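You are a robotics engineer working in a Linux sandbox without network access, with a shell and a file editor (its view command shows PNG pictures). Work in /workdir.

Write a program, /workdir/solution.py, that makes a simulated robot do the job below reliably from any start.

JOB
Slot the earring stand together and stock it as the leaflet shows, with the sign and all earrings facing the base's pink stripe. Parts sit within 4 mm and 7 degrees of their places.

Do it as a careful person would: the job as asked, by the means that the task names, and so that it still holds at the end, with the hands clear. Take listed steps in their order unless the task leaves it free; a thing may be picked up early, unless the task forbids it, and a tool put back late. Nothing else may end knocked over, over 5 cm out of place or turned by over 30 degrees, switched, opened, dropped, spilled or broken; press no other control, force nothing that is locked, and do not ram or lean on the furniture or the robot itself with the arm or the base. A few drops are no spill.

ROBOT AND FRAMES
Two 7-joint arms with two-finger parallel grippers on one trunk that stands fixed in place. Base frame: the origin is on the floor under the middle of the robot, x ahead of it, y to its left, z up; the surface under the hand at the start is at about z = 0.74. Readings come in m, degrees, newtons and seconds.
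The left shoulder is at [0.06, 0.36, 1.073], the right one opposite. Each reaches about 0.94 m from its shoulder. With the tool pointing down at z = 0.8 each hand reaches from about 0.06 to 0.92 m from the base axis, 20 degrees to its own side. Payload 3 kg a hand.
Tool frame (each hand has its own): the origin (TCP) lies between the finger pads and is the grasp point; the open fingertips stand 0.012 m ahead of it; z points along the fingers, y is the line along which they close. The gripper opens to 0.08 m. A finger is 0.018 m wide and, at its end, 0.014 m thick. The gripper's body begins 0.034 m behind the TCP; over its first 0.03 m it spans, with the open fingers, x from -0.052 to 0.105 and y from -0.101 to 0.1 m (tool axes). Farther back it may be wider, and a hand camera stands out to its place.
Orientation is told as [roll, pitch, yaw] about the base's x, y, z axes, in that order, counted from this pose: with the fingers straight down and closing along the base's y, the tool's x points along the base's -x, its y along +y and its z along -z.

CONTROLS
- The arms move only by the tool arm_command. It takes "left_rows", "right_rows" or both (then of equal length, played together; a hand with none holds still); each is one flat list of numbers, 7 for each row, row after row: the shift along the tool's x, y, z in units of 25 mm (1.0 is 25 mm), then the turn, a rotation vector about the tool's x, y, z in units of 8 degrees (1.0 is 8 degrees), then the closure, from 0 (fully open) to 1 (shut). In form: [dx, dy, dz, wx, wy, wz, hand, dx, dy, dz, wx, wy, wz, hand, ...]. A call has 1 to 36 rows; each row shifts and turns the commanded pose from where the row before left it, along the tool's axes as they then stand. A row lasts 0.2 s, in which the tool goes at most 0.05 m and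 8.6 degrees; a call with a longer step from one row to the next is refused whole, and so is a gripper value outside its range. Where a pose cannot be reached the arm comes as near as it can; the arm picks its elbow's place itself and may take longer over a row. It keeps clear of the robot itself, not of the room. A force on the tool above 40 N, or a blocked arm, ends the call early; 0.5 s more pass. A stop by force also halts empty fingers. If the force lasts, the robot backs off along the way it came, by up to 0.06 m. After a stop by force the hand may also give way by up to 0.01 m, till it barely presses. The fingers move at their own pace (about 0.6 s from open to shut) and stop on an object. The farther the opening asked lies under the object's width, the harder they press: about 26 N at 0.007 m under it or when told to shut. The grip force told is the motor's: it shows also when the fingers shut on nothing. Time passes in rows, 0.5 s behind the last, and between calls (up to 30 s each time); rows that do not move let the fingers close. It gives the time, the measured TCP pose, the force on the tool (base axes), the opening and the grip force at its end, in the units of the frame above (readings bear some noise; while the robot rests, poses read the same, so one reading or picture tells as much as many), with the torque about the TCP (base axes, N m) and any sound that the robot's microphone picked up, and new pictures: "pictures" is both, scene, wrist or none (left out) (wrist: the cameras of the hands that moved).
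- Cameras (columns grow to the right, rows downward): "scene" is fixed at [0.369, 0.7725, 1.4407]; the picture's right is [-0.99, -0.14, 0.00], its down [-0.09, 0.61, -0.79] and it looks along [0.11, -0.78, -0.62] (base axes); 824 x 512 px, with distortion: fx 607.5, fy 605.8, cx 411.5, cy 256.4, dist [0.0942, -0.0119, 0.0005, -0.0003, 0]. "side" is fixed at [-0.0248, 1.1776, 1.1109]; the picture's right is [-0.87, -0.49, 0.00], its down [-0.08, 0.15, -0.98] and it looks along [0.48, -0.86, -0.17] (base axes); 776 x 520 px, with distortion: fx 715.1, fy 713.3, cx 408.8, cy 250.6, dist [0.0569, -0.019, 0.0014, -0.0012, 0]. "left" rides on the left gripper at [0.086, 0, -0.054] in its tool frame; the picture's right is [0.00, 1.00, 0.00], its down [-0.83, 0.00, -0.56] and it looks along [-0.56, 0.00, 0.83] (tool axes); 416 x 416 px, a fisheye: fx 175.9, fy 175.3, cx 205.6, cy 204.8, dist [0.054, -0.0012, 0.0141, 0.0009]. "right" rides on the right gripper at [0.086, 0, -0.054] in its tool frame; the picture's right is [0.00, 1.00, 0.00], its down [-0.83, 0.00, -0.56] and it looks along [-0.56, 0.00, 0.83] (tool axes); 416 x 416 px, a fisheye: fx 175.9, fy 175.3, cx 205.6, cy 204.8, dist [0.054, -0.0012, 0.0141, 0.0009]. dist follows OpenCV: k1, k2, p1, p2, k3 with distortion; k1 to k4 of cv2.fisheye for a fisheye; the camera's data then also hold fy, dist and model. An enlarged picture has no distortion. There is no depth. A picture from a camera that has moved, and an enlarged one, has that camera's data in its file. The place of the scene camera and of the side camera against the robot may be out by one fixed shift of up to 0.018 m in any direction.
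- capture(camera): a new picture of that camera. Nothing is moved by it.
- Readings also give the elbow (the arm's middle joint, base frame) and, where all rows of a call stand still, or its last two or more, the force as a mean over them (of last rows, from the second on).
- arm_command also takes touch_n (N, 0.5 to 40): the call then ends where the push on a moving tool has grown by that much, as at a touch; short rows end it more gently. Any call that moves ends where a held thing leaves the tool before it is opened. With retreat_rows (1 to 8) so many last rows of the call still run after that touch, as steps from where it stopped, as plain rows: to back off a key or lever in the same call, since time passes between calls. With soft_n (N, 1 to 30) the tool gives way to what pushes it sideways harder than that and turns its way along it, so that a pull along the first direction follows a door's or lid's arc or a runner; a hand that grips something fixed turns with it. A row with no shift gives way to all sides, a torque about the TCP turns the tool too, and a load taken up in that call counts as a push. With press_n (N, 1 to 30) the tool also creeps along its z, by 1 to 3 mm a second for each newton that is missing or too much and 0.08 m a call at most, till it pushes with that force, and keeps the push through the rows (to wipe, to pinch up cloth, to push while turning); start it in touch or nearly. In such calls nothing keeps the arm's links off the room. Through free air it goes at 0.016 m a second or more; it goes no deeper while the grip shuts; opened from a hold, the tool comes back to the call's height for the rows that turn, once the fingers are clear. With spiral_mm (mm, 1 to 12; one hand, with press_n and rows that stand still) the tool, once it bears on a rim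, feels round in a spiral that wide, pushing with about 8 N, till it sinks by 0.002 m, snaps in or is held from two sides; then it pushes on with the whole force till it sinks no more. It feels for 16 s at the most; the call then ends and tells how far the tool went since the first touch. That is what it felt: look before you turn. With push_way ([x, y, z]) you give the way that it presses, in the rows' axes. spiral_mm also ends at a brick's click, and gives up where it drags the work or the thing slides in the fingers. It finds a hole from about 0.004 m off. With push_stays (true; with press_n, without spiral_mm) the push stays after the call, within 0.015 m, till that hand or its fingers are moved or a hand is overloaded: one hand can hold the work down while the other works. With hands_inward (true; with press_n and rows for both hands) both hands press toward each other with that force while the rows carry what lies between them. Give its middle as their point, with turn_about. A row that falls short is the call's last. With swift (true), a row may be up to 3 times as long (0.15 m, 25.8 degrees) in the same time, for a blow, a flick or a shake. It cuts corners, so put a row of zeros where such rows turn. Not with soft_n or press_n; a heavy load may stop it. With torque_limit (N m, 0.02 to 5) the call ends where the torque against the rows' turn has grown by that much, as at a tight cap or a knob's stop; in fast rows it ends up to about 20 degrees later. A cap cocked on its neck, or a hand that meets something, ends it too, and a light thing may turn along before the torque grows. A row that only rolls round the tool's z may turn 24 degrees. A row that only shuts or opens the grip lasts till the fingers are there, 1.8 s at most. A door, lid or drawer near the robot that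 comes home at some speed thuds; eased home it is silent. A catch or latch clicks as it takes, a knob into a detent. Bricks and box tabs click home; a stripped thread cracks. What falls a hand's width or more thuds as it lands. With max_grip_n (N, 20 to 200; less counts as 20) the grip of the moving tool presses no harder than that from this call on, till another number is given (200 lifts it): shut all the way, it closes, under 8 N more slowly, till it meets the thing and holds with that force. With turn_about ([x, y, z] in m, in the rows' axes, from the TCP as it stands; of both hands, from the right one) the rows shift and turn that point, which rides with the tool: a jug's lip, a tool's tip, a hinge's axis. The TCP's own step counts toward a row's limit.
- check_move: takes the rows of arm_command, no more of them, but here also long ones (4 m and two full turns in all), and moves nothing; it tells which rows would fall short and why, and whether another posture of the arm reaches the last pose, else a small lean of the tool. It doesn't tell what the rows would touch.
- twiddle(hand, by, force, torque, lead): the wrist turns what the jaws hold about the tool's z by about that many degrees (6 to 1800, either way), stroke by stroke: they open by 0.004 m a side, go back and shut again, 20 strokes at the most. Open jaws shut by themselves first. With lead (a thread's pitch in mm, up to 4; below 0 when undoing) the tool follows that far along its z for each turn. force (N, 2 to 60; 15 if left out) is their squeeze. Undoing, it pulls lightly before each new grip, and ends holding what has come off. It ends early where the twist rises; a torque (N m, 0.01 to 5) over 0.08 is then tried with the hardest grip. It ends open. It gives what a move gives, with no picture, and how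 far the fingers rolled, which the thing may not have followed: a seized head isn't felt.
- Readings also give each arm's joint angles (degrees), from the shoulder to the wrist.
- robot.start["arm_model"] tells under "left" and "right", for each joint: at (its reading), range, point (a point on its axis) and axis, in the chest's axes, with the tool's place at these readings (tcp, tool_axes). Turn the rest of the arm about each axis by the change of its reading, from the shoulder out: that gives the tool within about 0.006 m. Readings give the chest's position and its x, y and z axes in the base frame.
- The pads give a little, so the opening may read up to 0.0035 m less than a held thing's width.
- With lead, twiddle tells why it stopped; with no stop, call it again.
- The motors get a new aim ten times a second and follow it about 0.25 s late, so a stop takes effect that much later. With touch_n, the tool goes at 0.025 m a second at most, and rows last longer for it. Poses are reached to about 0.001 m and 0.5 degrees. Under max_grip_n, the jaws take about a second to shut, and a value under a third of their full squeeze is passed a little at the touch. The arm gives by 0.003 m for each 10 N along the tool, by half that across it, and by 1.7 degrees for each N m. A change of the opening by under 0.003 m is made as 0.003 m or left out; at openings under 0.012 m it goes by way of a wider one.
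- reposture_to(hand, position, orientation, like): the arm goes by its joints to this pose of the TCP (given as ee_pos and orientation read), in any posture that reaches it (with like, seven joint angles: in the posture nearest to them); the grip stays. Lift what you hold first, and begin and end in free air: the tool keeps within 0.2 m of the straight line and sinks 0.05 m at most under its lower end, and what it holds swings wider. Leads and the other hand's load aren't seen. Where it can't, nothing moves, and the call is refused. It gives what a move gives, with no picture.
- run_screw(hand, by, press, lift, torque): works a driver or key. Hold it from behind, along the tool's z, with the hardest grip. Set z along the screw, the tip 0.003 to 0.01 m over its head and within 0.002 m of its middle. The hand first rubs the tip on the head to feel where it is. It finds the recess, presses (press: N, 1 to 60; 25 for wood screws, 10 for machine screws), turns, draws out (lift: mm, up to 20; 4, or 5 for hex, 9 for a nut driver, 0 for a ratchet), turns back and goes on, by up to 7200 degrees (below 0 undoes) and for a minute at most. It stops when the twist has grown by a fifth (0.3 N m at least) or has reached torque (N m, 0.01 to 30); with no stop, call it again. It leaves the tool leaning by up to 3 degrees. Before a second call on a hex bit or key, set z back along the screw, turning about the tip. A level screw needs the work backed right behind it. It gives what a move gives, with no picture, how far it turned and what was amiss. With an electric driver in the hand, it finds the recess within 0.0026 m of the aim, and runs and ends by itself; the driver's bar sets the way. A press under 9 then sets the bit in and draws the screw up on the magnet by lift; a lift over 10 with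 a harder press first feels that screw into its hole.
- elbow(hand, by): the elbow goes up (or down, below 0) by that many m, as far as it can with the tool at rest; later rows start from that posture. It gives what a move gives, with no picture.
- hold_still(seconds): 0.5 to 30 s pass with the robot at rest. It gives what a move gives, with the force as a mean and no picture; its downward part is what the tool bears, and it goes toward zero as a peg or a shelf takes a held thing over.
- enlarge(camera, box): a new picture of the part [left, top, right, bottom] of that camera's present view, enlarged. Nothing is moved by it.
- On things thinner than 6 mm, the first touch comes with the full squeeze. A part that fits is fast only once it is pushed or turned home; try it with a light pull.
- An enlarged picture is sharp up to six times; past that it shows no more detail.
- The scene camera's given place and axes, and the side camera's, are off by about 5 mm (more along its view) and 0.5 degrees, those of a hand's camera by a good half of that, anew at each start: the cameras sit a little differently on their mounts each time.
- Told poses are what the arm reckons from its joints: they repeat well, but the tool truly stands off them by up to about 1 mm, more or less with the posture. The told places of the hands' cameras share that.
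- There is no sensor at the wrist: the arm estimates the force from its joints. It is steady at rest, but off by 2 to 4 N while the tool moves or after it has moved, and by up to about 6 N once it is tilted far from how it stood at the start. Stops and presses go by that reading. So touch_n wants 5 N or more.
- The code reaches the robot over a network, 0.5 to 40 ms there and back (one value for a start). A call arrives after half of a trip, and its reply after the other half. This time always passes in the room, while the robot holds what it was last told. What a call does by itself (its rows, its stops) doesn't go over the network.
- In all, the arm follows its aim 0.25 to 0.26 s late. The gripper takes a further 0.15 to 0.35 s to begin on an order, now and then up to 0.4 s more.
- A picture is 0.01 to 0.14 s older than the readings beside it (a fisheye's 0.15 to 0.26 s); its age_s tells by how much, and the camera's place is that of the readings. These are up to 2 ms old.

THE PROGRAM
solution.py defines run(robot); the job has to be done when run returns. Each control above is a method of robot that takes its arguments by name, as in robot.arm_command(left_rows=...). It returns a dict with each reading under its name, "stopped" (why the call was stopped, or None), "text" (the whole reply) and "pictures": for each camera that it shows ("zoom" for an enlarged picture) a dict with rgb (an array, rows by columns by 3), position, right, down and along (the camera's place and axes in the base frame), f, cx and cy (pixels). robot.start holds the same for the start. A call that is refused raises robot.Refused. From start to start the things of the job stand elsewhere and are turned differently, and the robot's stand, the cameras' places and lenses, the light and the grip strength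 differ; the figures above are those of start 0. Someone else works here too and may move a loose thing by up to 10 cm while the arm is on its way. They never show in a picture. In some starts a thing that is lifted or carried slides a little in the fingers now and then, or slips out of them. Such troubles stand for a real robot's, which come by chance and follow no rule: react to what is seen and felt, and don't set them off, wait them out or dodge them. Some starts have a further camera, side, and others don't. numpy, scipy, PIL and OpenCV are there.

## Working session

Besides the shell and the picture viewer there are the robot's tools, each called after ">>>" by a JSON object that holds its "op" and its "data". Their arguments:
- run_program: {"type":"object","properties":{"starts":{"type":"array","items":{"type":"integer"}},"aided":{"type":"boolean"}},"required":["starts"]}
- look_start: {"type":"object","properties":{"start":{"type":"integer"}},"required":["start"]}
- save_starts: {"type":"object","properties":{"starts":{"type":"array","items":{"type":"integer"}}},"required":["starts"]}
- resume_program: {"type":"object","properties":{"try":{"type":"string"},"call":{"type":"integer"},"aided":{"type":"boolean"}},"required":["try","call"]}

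Start 0 reads:
time: 0.0
left_ee_pos: [0.6612, 0.2095, 1.0285]
left_orientation: [0.0, 0.0, 0.0]
left_contact_force: [0.0, 0.0, 0.0]
left_torque: [0.0, 0.0, 0.0]
left_finger_gap: 0.0801
left_gripper_force: 0.0
left_joint angles: [9.1, 14.5, 5.4, 105.9, -1.6, 59.6, 15.1]
left_elbow: [0.2158, 0.3271, 1.358]
right_ee_pos: [0.4655, -0.3795, 0.986]
right_orientation: [0.0, 0.0, 0.0]
right_contact_force: [0.0, 0.0, 0.0]
right_torque: [0.0, 0.0, 0.0]
right_finger_gap: 0.0801
right_gripper_force: 0.1
right_joint angles: [-4.0, -17.5, 1.2, 151.3, 0.5, 46.2, -3.1]
right_elbow: [0.044, -0.3569, 1.3989]
chest position: [0.0, -0.0001, 1.0729]
chest axes: [[1.0, 0.0, 0.0], [0.0, 1.0, 0.0], [0.0, 0.0, 1.0]]
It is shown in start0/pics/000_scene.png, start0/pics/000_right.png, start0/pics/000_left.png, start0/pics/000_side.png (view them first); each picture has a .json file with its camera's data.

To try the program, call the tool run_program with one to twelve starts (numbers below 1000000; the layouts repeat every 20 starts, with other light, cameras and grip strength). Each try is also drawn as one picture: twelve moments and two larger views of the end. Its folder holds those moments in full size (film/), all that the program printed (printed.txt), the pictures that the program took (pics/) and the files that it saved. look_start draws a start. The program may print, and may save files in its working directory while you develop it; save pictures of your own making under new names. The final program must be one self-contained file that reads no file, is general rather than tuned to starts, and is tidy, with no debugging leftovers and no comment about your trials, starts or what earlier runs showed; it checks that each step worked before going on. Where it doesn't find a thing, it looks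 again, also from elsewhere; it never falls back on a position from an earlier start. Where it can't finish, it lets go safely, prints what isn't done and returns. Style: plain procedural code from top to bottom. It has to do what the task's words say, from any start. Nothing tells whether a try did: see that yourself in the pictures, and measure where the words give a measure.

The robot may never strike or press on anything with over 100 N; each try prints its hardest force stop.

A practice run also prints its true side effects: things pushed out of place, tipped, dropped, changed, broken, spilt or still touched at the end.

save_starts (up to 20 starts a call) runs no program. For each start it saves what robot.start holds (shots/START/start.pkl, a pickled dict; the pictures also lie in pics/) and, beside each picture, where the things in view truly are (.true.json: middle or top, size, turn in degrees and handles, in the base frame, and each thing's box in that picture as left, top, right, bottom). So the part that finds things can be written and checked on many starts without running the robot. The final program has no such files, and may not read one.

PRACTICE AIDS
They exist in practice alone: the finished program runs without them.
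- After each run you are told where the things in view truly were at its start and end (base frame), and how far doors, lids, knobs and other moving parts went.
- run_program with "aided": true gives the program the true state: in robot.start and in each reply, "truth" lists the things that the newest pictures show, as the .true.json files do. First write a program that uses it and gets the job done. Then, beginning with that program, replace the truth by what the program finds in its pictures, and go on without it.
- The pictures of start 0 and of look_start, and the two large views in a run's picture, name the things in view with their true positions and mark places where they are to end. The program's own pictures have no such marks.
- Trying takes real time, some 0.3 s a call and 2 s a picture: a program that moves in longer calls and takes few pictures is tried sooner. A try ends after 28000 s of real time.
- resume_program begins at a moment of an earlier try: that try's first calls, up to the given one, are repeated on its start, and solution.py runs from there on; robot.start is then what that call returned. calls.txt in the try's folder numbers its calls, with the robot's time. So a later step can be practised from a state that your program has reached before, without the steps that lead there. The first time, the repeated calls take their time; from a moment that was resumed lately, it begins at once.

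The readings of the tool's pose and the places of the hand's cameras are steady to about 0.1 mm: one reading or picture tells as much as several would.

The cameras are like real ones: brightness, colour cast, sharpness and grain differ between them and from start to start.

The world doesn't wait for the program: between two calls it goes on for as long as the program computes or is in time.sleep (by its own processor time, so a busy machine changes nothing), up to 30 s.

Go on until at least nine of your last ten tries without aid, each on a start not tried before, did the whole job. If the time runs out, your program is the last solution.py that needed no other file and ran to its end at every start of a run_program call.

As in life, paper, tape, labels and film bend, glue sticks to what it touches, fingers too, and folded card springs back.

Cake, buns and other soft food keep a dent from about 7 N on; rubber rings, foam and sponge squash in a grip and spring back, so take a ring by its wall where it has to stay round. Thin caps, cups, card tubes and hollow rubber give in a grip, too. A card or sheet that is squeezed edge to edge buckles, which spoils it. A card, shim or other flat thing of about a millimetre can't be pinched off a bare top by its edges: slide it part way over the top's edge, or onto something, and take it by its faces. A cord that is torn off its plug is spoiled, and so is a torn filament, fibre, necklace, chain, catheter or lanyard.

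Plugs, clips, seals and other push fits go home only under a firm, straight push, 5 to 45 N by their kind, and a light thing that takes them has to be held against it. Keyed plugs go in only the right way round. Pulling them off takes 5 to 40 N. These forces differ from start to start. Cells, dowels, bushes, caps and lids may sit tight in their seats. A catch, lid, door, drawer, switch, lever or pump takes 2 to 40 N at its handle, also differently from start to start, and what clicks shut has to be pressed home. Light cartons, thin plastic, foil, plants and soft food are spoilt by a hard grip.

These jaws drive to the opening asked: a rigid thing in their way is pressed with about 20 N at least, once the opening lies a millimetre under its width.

```bash
cd /workdir; ls -laR . | head -60; for f in start0/pics/*.json; do echo $f; cat $f; echo; done; nproc; free -g; python3 -c "import cv2, scipy, numpy; print(cv2.__version__, scipy.__version__, numpy.__version__)"; python3 --version
```

```text
.:
total 16
drwxr-xr-x  4 agent agent 4096 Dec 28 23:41 .
drwxr-xr-x 22 root  root  4096 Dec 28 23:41 ..
drwxr-xr-x  2 agent agent 4096 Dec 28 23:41 pics
drwxr-xr-x  3 agent agent 4096 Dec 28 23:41 start0

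./pics:
total 8
drwxr-xr-x 2 agent agent 4096 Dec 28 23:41 .
drwxr-xr-x 4 agent agent 4096 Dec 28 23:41 ..

./start0:
total 12
drwxr-xr-x 3 agent agent 4096 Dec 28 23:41 .
drwxr-xr-x 4 agent agent 4096 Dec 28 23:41 ..
drwxr-xr-x 2 agent agent 4096 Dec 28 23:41 pics

./start0/pics:
total 1544
drwxr-xr-x 2 agent agent   4096 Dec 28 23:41 .
drwxr-xr-x 3 agent agent   4096 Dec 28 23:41 ..
-rw-r--r-- 1 agent agent    267 Jan  1  1970 000_left.json
-rw-r--r-- 1 agent agent 253068 Jan  1  1970 000_left.png
-rw-r--r-- 1 agent agent    271 Jan  1  1970 000_right.json
-rw-r--r-- 1 agent agent 214627 Jan  1  1970 000_right.png
-rw-r--r-- 1 agent agent    273 Jan  1  1970 000_scene.json
-rw-r--r-- 1 agent agent 519921 Jan  1  1970 000_scene.png
-rw-r--r-- 1 agent agent    277 Jan  1  1970 000_side.json
-rw-r--r-- 1 agent agent 563506 Jan  1  1970 000_side.png
start0/pics/000_left.json
{"position": [0.576, 0.2094, 1.0832], "right": [-0.002, 1.0, -0.0008], "down": [0.8267, 0.0021, 0.5626], "along": [0.5626, 0.0004, -0.8267], "f": 175.9, "cx": 205.6, "cy": 204.8, "fy": 175.3, "dist": [0.054, -0.0012, 0.0141, 0.0009], "model": "fisheye", "age_s": 0.2}
start0/pics/000_right.json
{"position": [0.3797, -0.3794, 1.0398], "right": [-0.001, 1.0, -0.001], "down": [0.8267, 0.0014, 0.5626], "along": [0.5626, -0.0003, -0.8267], "f": 175.9, "cx": 205.6, "cy": 204.8, "fy": 175.3, "dist": [0.054, -0.0012, 0.0141, 0.0009], "model": "fisheye", "age_s": 0.242}
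start0/pics/000_scene.json
{"position": [0.369, 0.7725, 1.4407], "right": [-0.99, -0.1408, 0.0], "down": [-0.0867, 0.6092, -0.7883], "along": [0.111, -0.7804, -0.6153], "f": 607.5, "cx": 411.5, "cy": 256.4, "fy": 605.8, "dist": [0.0942, -0.0119, 0.0005, -0.0003, 0], "model": "radial", "age_s": 0.02}
start0/pics/000_side.json
{"position": [-0.0248, 1.1776, 1.1109], "right": [-0.8744, -0.4852, 0.0], "down": [-0.0839, 0.1512, -0.9849], "along": [0.4779, -0.8612, -0.1729], "f": 715.1, "cx": 408.8, "cy": 250.6, "fy": 713.3, "dist": [0.0569, -0.019, 0.0014, -0.0012, 0], "model": "radial", "age_s": 0.03}
2
               total        used        free      shared  buff/cache   available
Mem:               3           0           3           0           0           3
Swap:              0           0           0
4.12.0 1.16.1 2.3.5
Python 3.13.15
```

View /workdir/start0/pics/000_scene.png

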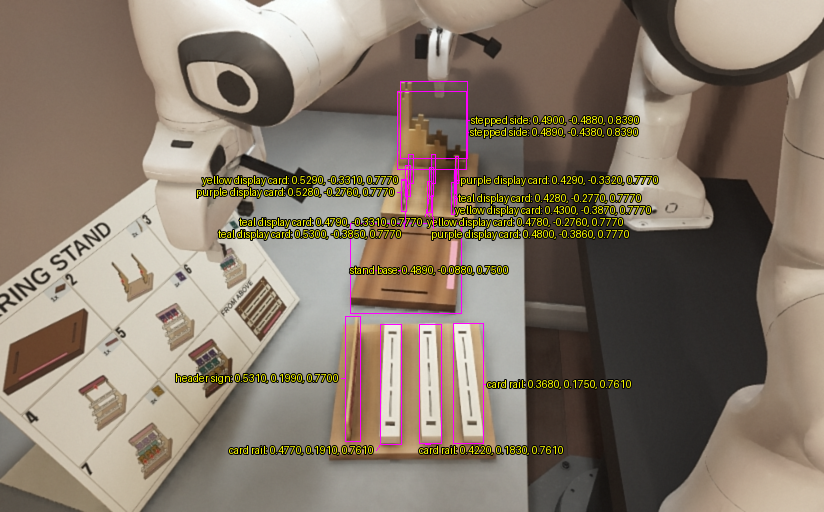

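View /workdir/start0/pics/000_right.png

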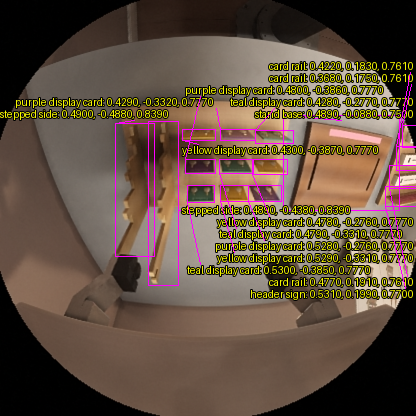

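View /workdir/start0/pics/000_left.png

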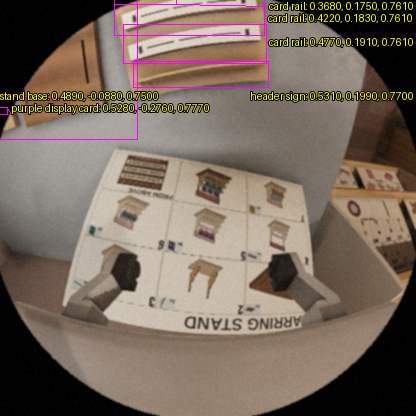

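View /workdir/start0/pics/000_side.png

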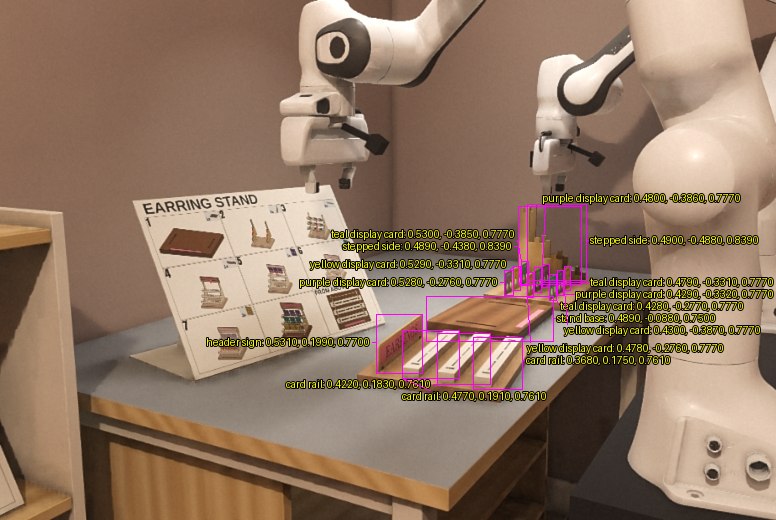

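>>> {"op": "save_starts", "data": {"starts": [0,1,2,3,4,5,6,7,8,9,10,11,12,13,14,15,16,17,18,19]}}

```text
shots/0: start.pkl, pics/000_scene.true.json, pics/000_right.true.json, pics/000_left.true.json, pics/000_side.true.json
shots/1: start.pkl, pics/000_scene.true.json, pics/000_right.true.json, pics/000_left.true.json, pics/000_side.true.json
shots/2: start.pkl, pics/000_scene.true.json, pics/000_right.true.json, pics/000_left.true.json, pics/000_side.true.json
shots/3: start.pkl, pics/000_scene.true.json, pics/000_right.true.json, pics/000_left.true.json, pics/000_side.true.json
shots/4: start.pkl, pics/000_scene.true.json, pics/000_right.true.json, pics/000_left.true.json, pics/000_side.true.json
shots/5: start.pkl, pics/000_scene.true.json, pics/000_right.true.json, pics/000_left.true.json, pics/000_side.true.json
shots/6: start.pkl, pics/000_scene.true.json, pics/000_right.true.json, pics/000_left.true.json, pics/000_side.true.json
shots/7: start.pkl, pics/000_scene.true.json, pics/000_right.true.json, pics/000_left.true.json, pics/000_side.true.json
shots/8: start.pkl, pics/000_scene.true.json, pics/000_right.true.json, pics/000_left.true.json, pics/000_side.true.json
shots/9: start.pkl, pics/000_scene.true.json, pics/000_right.true.json, pics/000_left.true.json, pics/000_side.true.json
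shots/10: start.pkl, pics/000_scene.true.json, pics/000_right.true.json, pics/000_left.true.json, pics/000_side.true.json
shots/11: start.pkl, pics/000_scene.true.json, pics/000_right.true.json, pics/000_left.true.json, pics/000_side.true.json
shots/12: start.pkl, pics/000_scene.true.json, pics/000_right.true.json, pics/000_left.true.json, pics/000_side.true.json
shots/13: start.pkl, pics/000_scene.true.json, pics/000_right.true.json, pics/000_left.true.json, pics/000_side.true.json
shots/14: start.pkl, pics/000_scene.true.json, pics/000_right.true.json, pics/000_left.true.json, pics/000_side.true.json
shots/15: start.pkl, pics/000_scene.true.json, pics/000_right.true.json, pics/000_left.true.json, pics/000_side.true.json
shots/16: start.pkl, pics/000_scene.true.json, pics/000_right.true.json, pics/000_left.true.json, pics/000_side.true.json
shots/17: start.pkl, pics/000_scene.true.json, pics/000_right.true.json, pics/000_left.true.json, pics/000_side.true.json
shots/18: start.pkl, pics/000_scene.true.json, pics/000_right.true.json, pics/000_left.true.json, pics/000_side.true.json
shots/19: start.pkl, pics/000_scene.true.json, pics/000_right.true.json, pics/000_left.true.json, pics/000_side.true.json
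```

```bash
cd /workdir; ls -la shots/0 shots/0/pics; cat shots/0/pics/000_scene.true.json; python3 -c "
import pickle
d=pickle.load(open('shots/0/start.pkl','rb'))
for k,v in d.items():
    if k=='pictures':
        for c,p in v.items(): print(c,{a:(b if a!='rgb' else b.shape) for a,b in p.items()})
    else: print(k,v)
"
```

```text
shots/0:
total 3452
drwxr-xr-x  3 agent agent    4096 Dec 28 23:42 .
drwxr-xr-x 22 agent agent    4096 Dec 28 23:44 ..
drwxr-xr-x  2 agent agent    4096 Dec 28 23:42 pics
-rw-r--r--  1 agent agent 3520009 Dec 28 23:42 start.pkl

shots/0/pics:
total 1528
drwxr-xr-x 2 agent agent   4096 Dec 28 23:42 .
drwxr-xr-x 3 agent agent   4096 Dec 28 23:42 ..
-rw-r--r-- 1 agent agent    267 Jan  1  1970 000_left.json
-rw-r--r-- 1 agent agent 259551 Jan  1  1970 000_left.png
-rw-r--r-- 1 agent agent   2547 Jan  1  1970 000_left.true.json
-rw-r--r-- 1 agent agent    271 Jan  1  1970 000_right.json
-rw-r--r-- 1 agent agent 194801 Jan  1  1970 000_right.png
-rw-r--r-- 1 agent agent   2850 Jan  1  1970 000_right.true.json
-rw-r--r-- 1 agent agent    273 Jan  1  1970 000_scene.json
-rw-r--r-- 1 agent agent 506546 Jan  1  1970 000_scene.png
-rw-r--r-- 1 agent agent   2848 Jan  1  1970 000_scene.true.json
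-rw-r--r-- 1 agent agent    277 Jan  1  1970 000_side.json
-rw-r--r-- 1 agent agent 555879 Jan  1  1970 000_side.png
-rw-r--r-- 1 agent agent   2850 Jan  1  1970 000_side.true.json
{"time_s": 0.0, "things": [{"name": "stand base", "centre": [0.489, -0.088, 0.75], "size": [0.22, 0.18, 0.02], "yaw": -88.0, "tilt": 0, "foot_top_z": [0.74, 0.76], "box": [350, 223, 461, 313]}, {"name": "stepped side", "centre": [0.489, -0.438, 0.839], "size": [0.006, 0.15, 0.187], "yaw": -89.0, "tilt": 0, "foot_top_z": [0.746, 0.933], "box": [397, 91, 466, 169]}, {"name": "stepped side", "centre": [0.49, -0.488, 0.839], "size": [0.006, 0.15, 0.187], "yaw": -89.0, "tilt": 0, "foot_top_z": [0.746, 0.933], "box": [400, 81, 467, 158]}, {"name": "teal display card", "centre": [0.428, -0.277, 0.777], "size": [0.044, 0.002, 0.058], "yaw": -89.0, "tilt": 2, "foot_top_z": [0.748, 0.806], "box": [451, 182, 454, 214]}, {"name": "purple display card", "centre": [0.429, -0.332, 0.777], "size": [0.044, 0.002, 0.058], "yaw": -89.0, "tilt": 2, "foot_top_z": [0.748, 0.806], "box": [454, 169, 456, 196]}, {"name": "yellow display card", "centre": [0.43, -0.387, 0.777], "size": [0.044, 0.002, 0.058], "yaw": -89.0, "tilt": 2, "foot_top_z": [0.748, 0.806], "box": [455, 156, 458, 183]}, {"name": "yellow display card", "centre": [0.478, -0.276, 0.777], "size": [0.044, 0.002, 0.058], "yaw": -89.0, "tilt": 2, "foot_top_z": [0.748, 0.806], "box": [427, 181, 431, 212]}, {"name": "teal display card", "centre": [0.479, -0.331, 0.777], "size": [0.044, 0.002, 0.058], "yaw": -89.0, "tilt": 2, "foot_top_z": [0.748, 0.806], "box": [429, 167, 433, 196]}, {"name": "purple display card", "centre": [0.48, -0.386, 0.777], "size": [0.044, 0.002, 0.058], "yaw": -89.0, "tilt": 2, "foot_top_z": [0.748, 0.806], "box": [431, 154, 435, 183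]}, {"name": "purple display card", "centre": [0.528, -0.276, 0.777], "size": [0.044, 0.002, 0.058], "yaw": -89.0, "tilt": 2, "foot_top_z": [0.748, 0.806], "box": [401, 179, 406, 211]}, {"name": "yellow display card", "centre": [0.529, -0.331, 0.777], "size": [0.044, 0.002, 0.058], "yaw": -89.0, "tilt": 2, "foot_top_z": [0.748, 0.806], "box": [405, 165, 410, 196]}, {"name": "teal display card", "centre": [0.53, -0.385, 0.777], "size": [0.044, 0.002, 0.058], "yaw": -89.0, "tilt": 2, "foot_top_z": [0.748, 0.806], "box": [408, 154, 413, 183]}, {"name": "card rail", "centre": [0.368, 0.175, 0.761], "size": [0.21, 0.026, 0.015], "yaw": -82.0, "tilt": 0, "foot_top_z": [0.754, 0.769], "box": [453, 323, 483, 443]}, {"name": "card rail", "centre": [0.422, 0.183, 0.761], "size": [0.21, 0.026, 0.015], "yaw": -82.0, "tilt": 0, "foot_top_z": [0.754, 0.769], "box": [419, 324, 441, 443]}, {"name": "card rail", "centre": [0.477, 0.191, 0.761], "size": [0.21, 0.026, 0.015], "yaw": -82.0, "tilt": 0, "foot_top_z": [0.754, 0.769], "box": [380, 324, 401, 444]}, {"name": "header sign", "centre": [0.531, 0.199, 0.77], "size": [0.2, 0.004, 0.052], "yaw": -82.0, "tilt": 0, "foot_top_z": [0.744, 0.796], "box": [345, 316, 360, 441]}]}stopped None
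text time: 0.0
left_ee_pos: [0.6612, 0.2095, 1.0285]
left_orientation: [0.0, 0.0, 0.0]
left_contact_force: [0.0, 0.0, 0.0]
left_torque: [0.0, 0.0, 0.0]
left_finger_gap: 0.0801
left_gripper_force: 0.0
left_joint angles: [9.1, 14.5, 5.4, 105.9, -1.6, 59.6, 15.1]
left_elbow: [0.2158, 0.3271, 1.358]
right_ee_pos: [0.4655, -0.3795, 0.986]
right_orientation: [0.0, 0.0, 0.0]
right_contact_force: [0.0, 0.0, 0.0]
right_torque: [0.0, 0.0, 0.0]
right_finger_gap: 0.0801
right_gripper_force: 0.1
right_joint angles: [-4.0, -17.5, 1.2, 151.3, 0.5, 46.2, -3.1]
right_elbow: [0.044, -0.3569, 1.3989]
chest position: [0.0, -0.0001, 1.0729]
chest axes: [[1.0, 0.0, 0.0], [0.0, 1.0, 0.0], [0.0, 0.0, 1.0]]
time 0.0
left_ee_pos [0.6612, 0.2095, 1.0285]
left_orientation [0.0, 0.0, 0.0]
left_contact_force [0.0, 0.0, 0.0]
left_torque [0.0, 0.0, 0.0]
left_finger_gap 0.0801
left_gripper_force 0.0
left_joint angles [9.1, 14.5, 5.4, 105.9, -1.6, 59.6, 15.1]
left_elbow [0.2158, 0.3271, 1.358]
right_ee_pos [0.4655, -0.3795, 0.986]
right_orientation [0.0, 0.0, 0.0]
right_contact_force [0.0, 0.0, 0.0]
right_torque [0.0, 0.0, 0.0]
right_finger_gap 0.0801
right_gripper_force 0.1
right_joint angles [-4.0, -17.5, 1.2, 151.3, 0.5, 46.2, -3.1]
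right_elbow [0.044, -0.3569, 1.3989]
chest position [0.0, -0.0001, 1.0729]
chest axes [[1.0, 0.0, 0.0], [0.0, 1.0, 0.0], [0.0, 0.0, 1.0]]
scene {'position': array([0.369 , 0.7725, 1.4407]), 'right': array([-0.99  , -0.1408,  0.    ]), 'down': array([-0.0867,  0.6092, -0.7883]), 'along': array([ 0.111 , -0.7804, -0.6153]), 'f': 607.5, 'cx': 411.5, 'cy': 256.4, 'fy': 605.8, 'dist': array([ 0.0942, -0.0119,  0.0005, -0.0003,  0.    ]), 'model': 'radial', 'age_s': 0.02, 'rgb': (512, 824, 3)}
right {'position': array([ 0.3797, -0.3794,  1.0398]), 'right': array([-0.001,  1.   , -0.001]), 'down': array([0.8267, 0.0014, 0.5626]), 'along': array([ 5.626e-01, -3.000e-04, -8.267e-01]), 'f': 175.9, 'cx': 205.6, 'cy': 204.8, 'fy': 175.3, 'dist': array([ 0.054 , -0.0012,  0.0141,  0.0009]), 'model': 'fisheye', 'age_s': 0.242, 'rgb': (416, 416, 3)}
left {'position': array([0.576 , 0.2094, 1.0832]), 'right': array([-2.e-03,  1.e+00, -8.e-04]), 'down': array([0.8267, 0.0021, 0.5626]), 'along': array([ 5.626e-01,  4.000e-04, -8.267e-01]), 'f': 175.9, 'cx': 205.6, 'cy': 204.8, 'fy': 175.3, 'dist': array([ 0.054 , -0.0012,  0.0141,  0.0009]), 'model': 'fisheye', 'age_s': 0.2, 'rgb': (416, 416, 3)}
side {'position': array([-0.0248,  1.1776,  1.1109]), 'right': array([-0.8744, -0.4852,  0.    ]), 'down': array([-0.0839,  0.1512, -0.9849]), 'along': array([ 0.4779, -0.8612, -0.1729]), 'f': 715.1, 'cx': 408.8, 'cy': 250.6, 'fy': 713.3, 'dist': array([ 0.0569, -0.019 ,  0.0014, -0.0012,  0.    ]), 'model': 'radial', 'age_s': 0.03, 'rgb': (520, 776, 3)}
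arm_model {'left': {'at': [9.09, 14.52, 5.38, 105.91, -1.58, 59.65, 15.13], 'range': [[-164.0, 164.0], [-99.0, 99.0], [-164.0, 164.0], [6.0, 174.0], [-164.0, 164.0], [-33.0, 179.0], [-209.0, 119.0]], 'point': [[0.06, 0.36, 0.0], [0.06, 0.36, 0.0], [0.1383, 0.3475, 0.3059], [0.2155, 0.3273, 0.2853], [0.5763, 0.2324, 0.1623], [0.5763, 0.2324, 0.1623], [0.6612, 0.2095, 0.0553]], 'axis': [[0.0, 0.0, -1.0], [0.1579, 0.9874, 0.0], [-0.2476, 0.0396, -0.968], [0.2469, 0.9688, -0.0235], [-0.8331, 0.2246, 0.5055], [0.2604, 0.9655, 0.0002], [0.0001, -0.0002, 1.0]], 'slides': [False, False, False, False, False, False, False], 'tcp': [0.6612, 0.2095, -0.0447], 'tool_axes': [[-1.0, -0.0006, 0.0001], [-0.0006, 1.0, 0.0002], [-0.0001, 0.0002, -1.0]]}, 'right': {'at': [-3.95, -17.51, 1.22, 151.3, 0.51, 46.21, -3.12], 'range': [[-164.0, 164.0], [-99.0, 99.0], [-164.0, 164.0], [6.0, 174.0], [-164.0, 164.0], [-33.0, 179.0], [-209.0, 119.0]], 'point': [[0.06, -0.36, 0.0], [0.06, -0.36, 0.0], [-0.0349, -0.3534, 0.3014], [0.0437, -0.3571, 0.3262], [0.3776, -0.3747, 0.12], [0.3776, -0.3747, 0.12], [0.4654, -0.3796, 0.013]], 'axis': [[0.0, 0.0, 1.0], [0.0689, 0.9976, 0.0], [-0.3002, 0.0207, 0.9537], [0.0487, 0.9988, -0.0064], [0.7208, -0.0396, -0.6921], [0.0549, 0.9985, 0.0001], [0.0, 0.0001, -1.0]], 'slides': [False, False, False, False, False, False, False], 'tcp': [0.4654, -0.3795, -0.087], 'tool_axes': [[-1.0, 0.0005, 0.0], [0.0005, 1.0, 0.0001], [0.0, 0.0001, -1.0]]}}
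```

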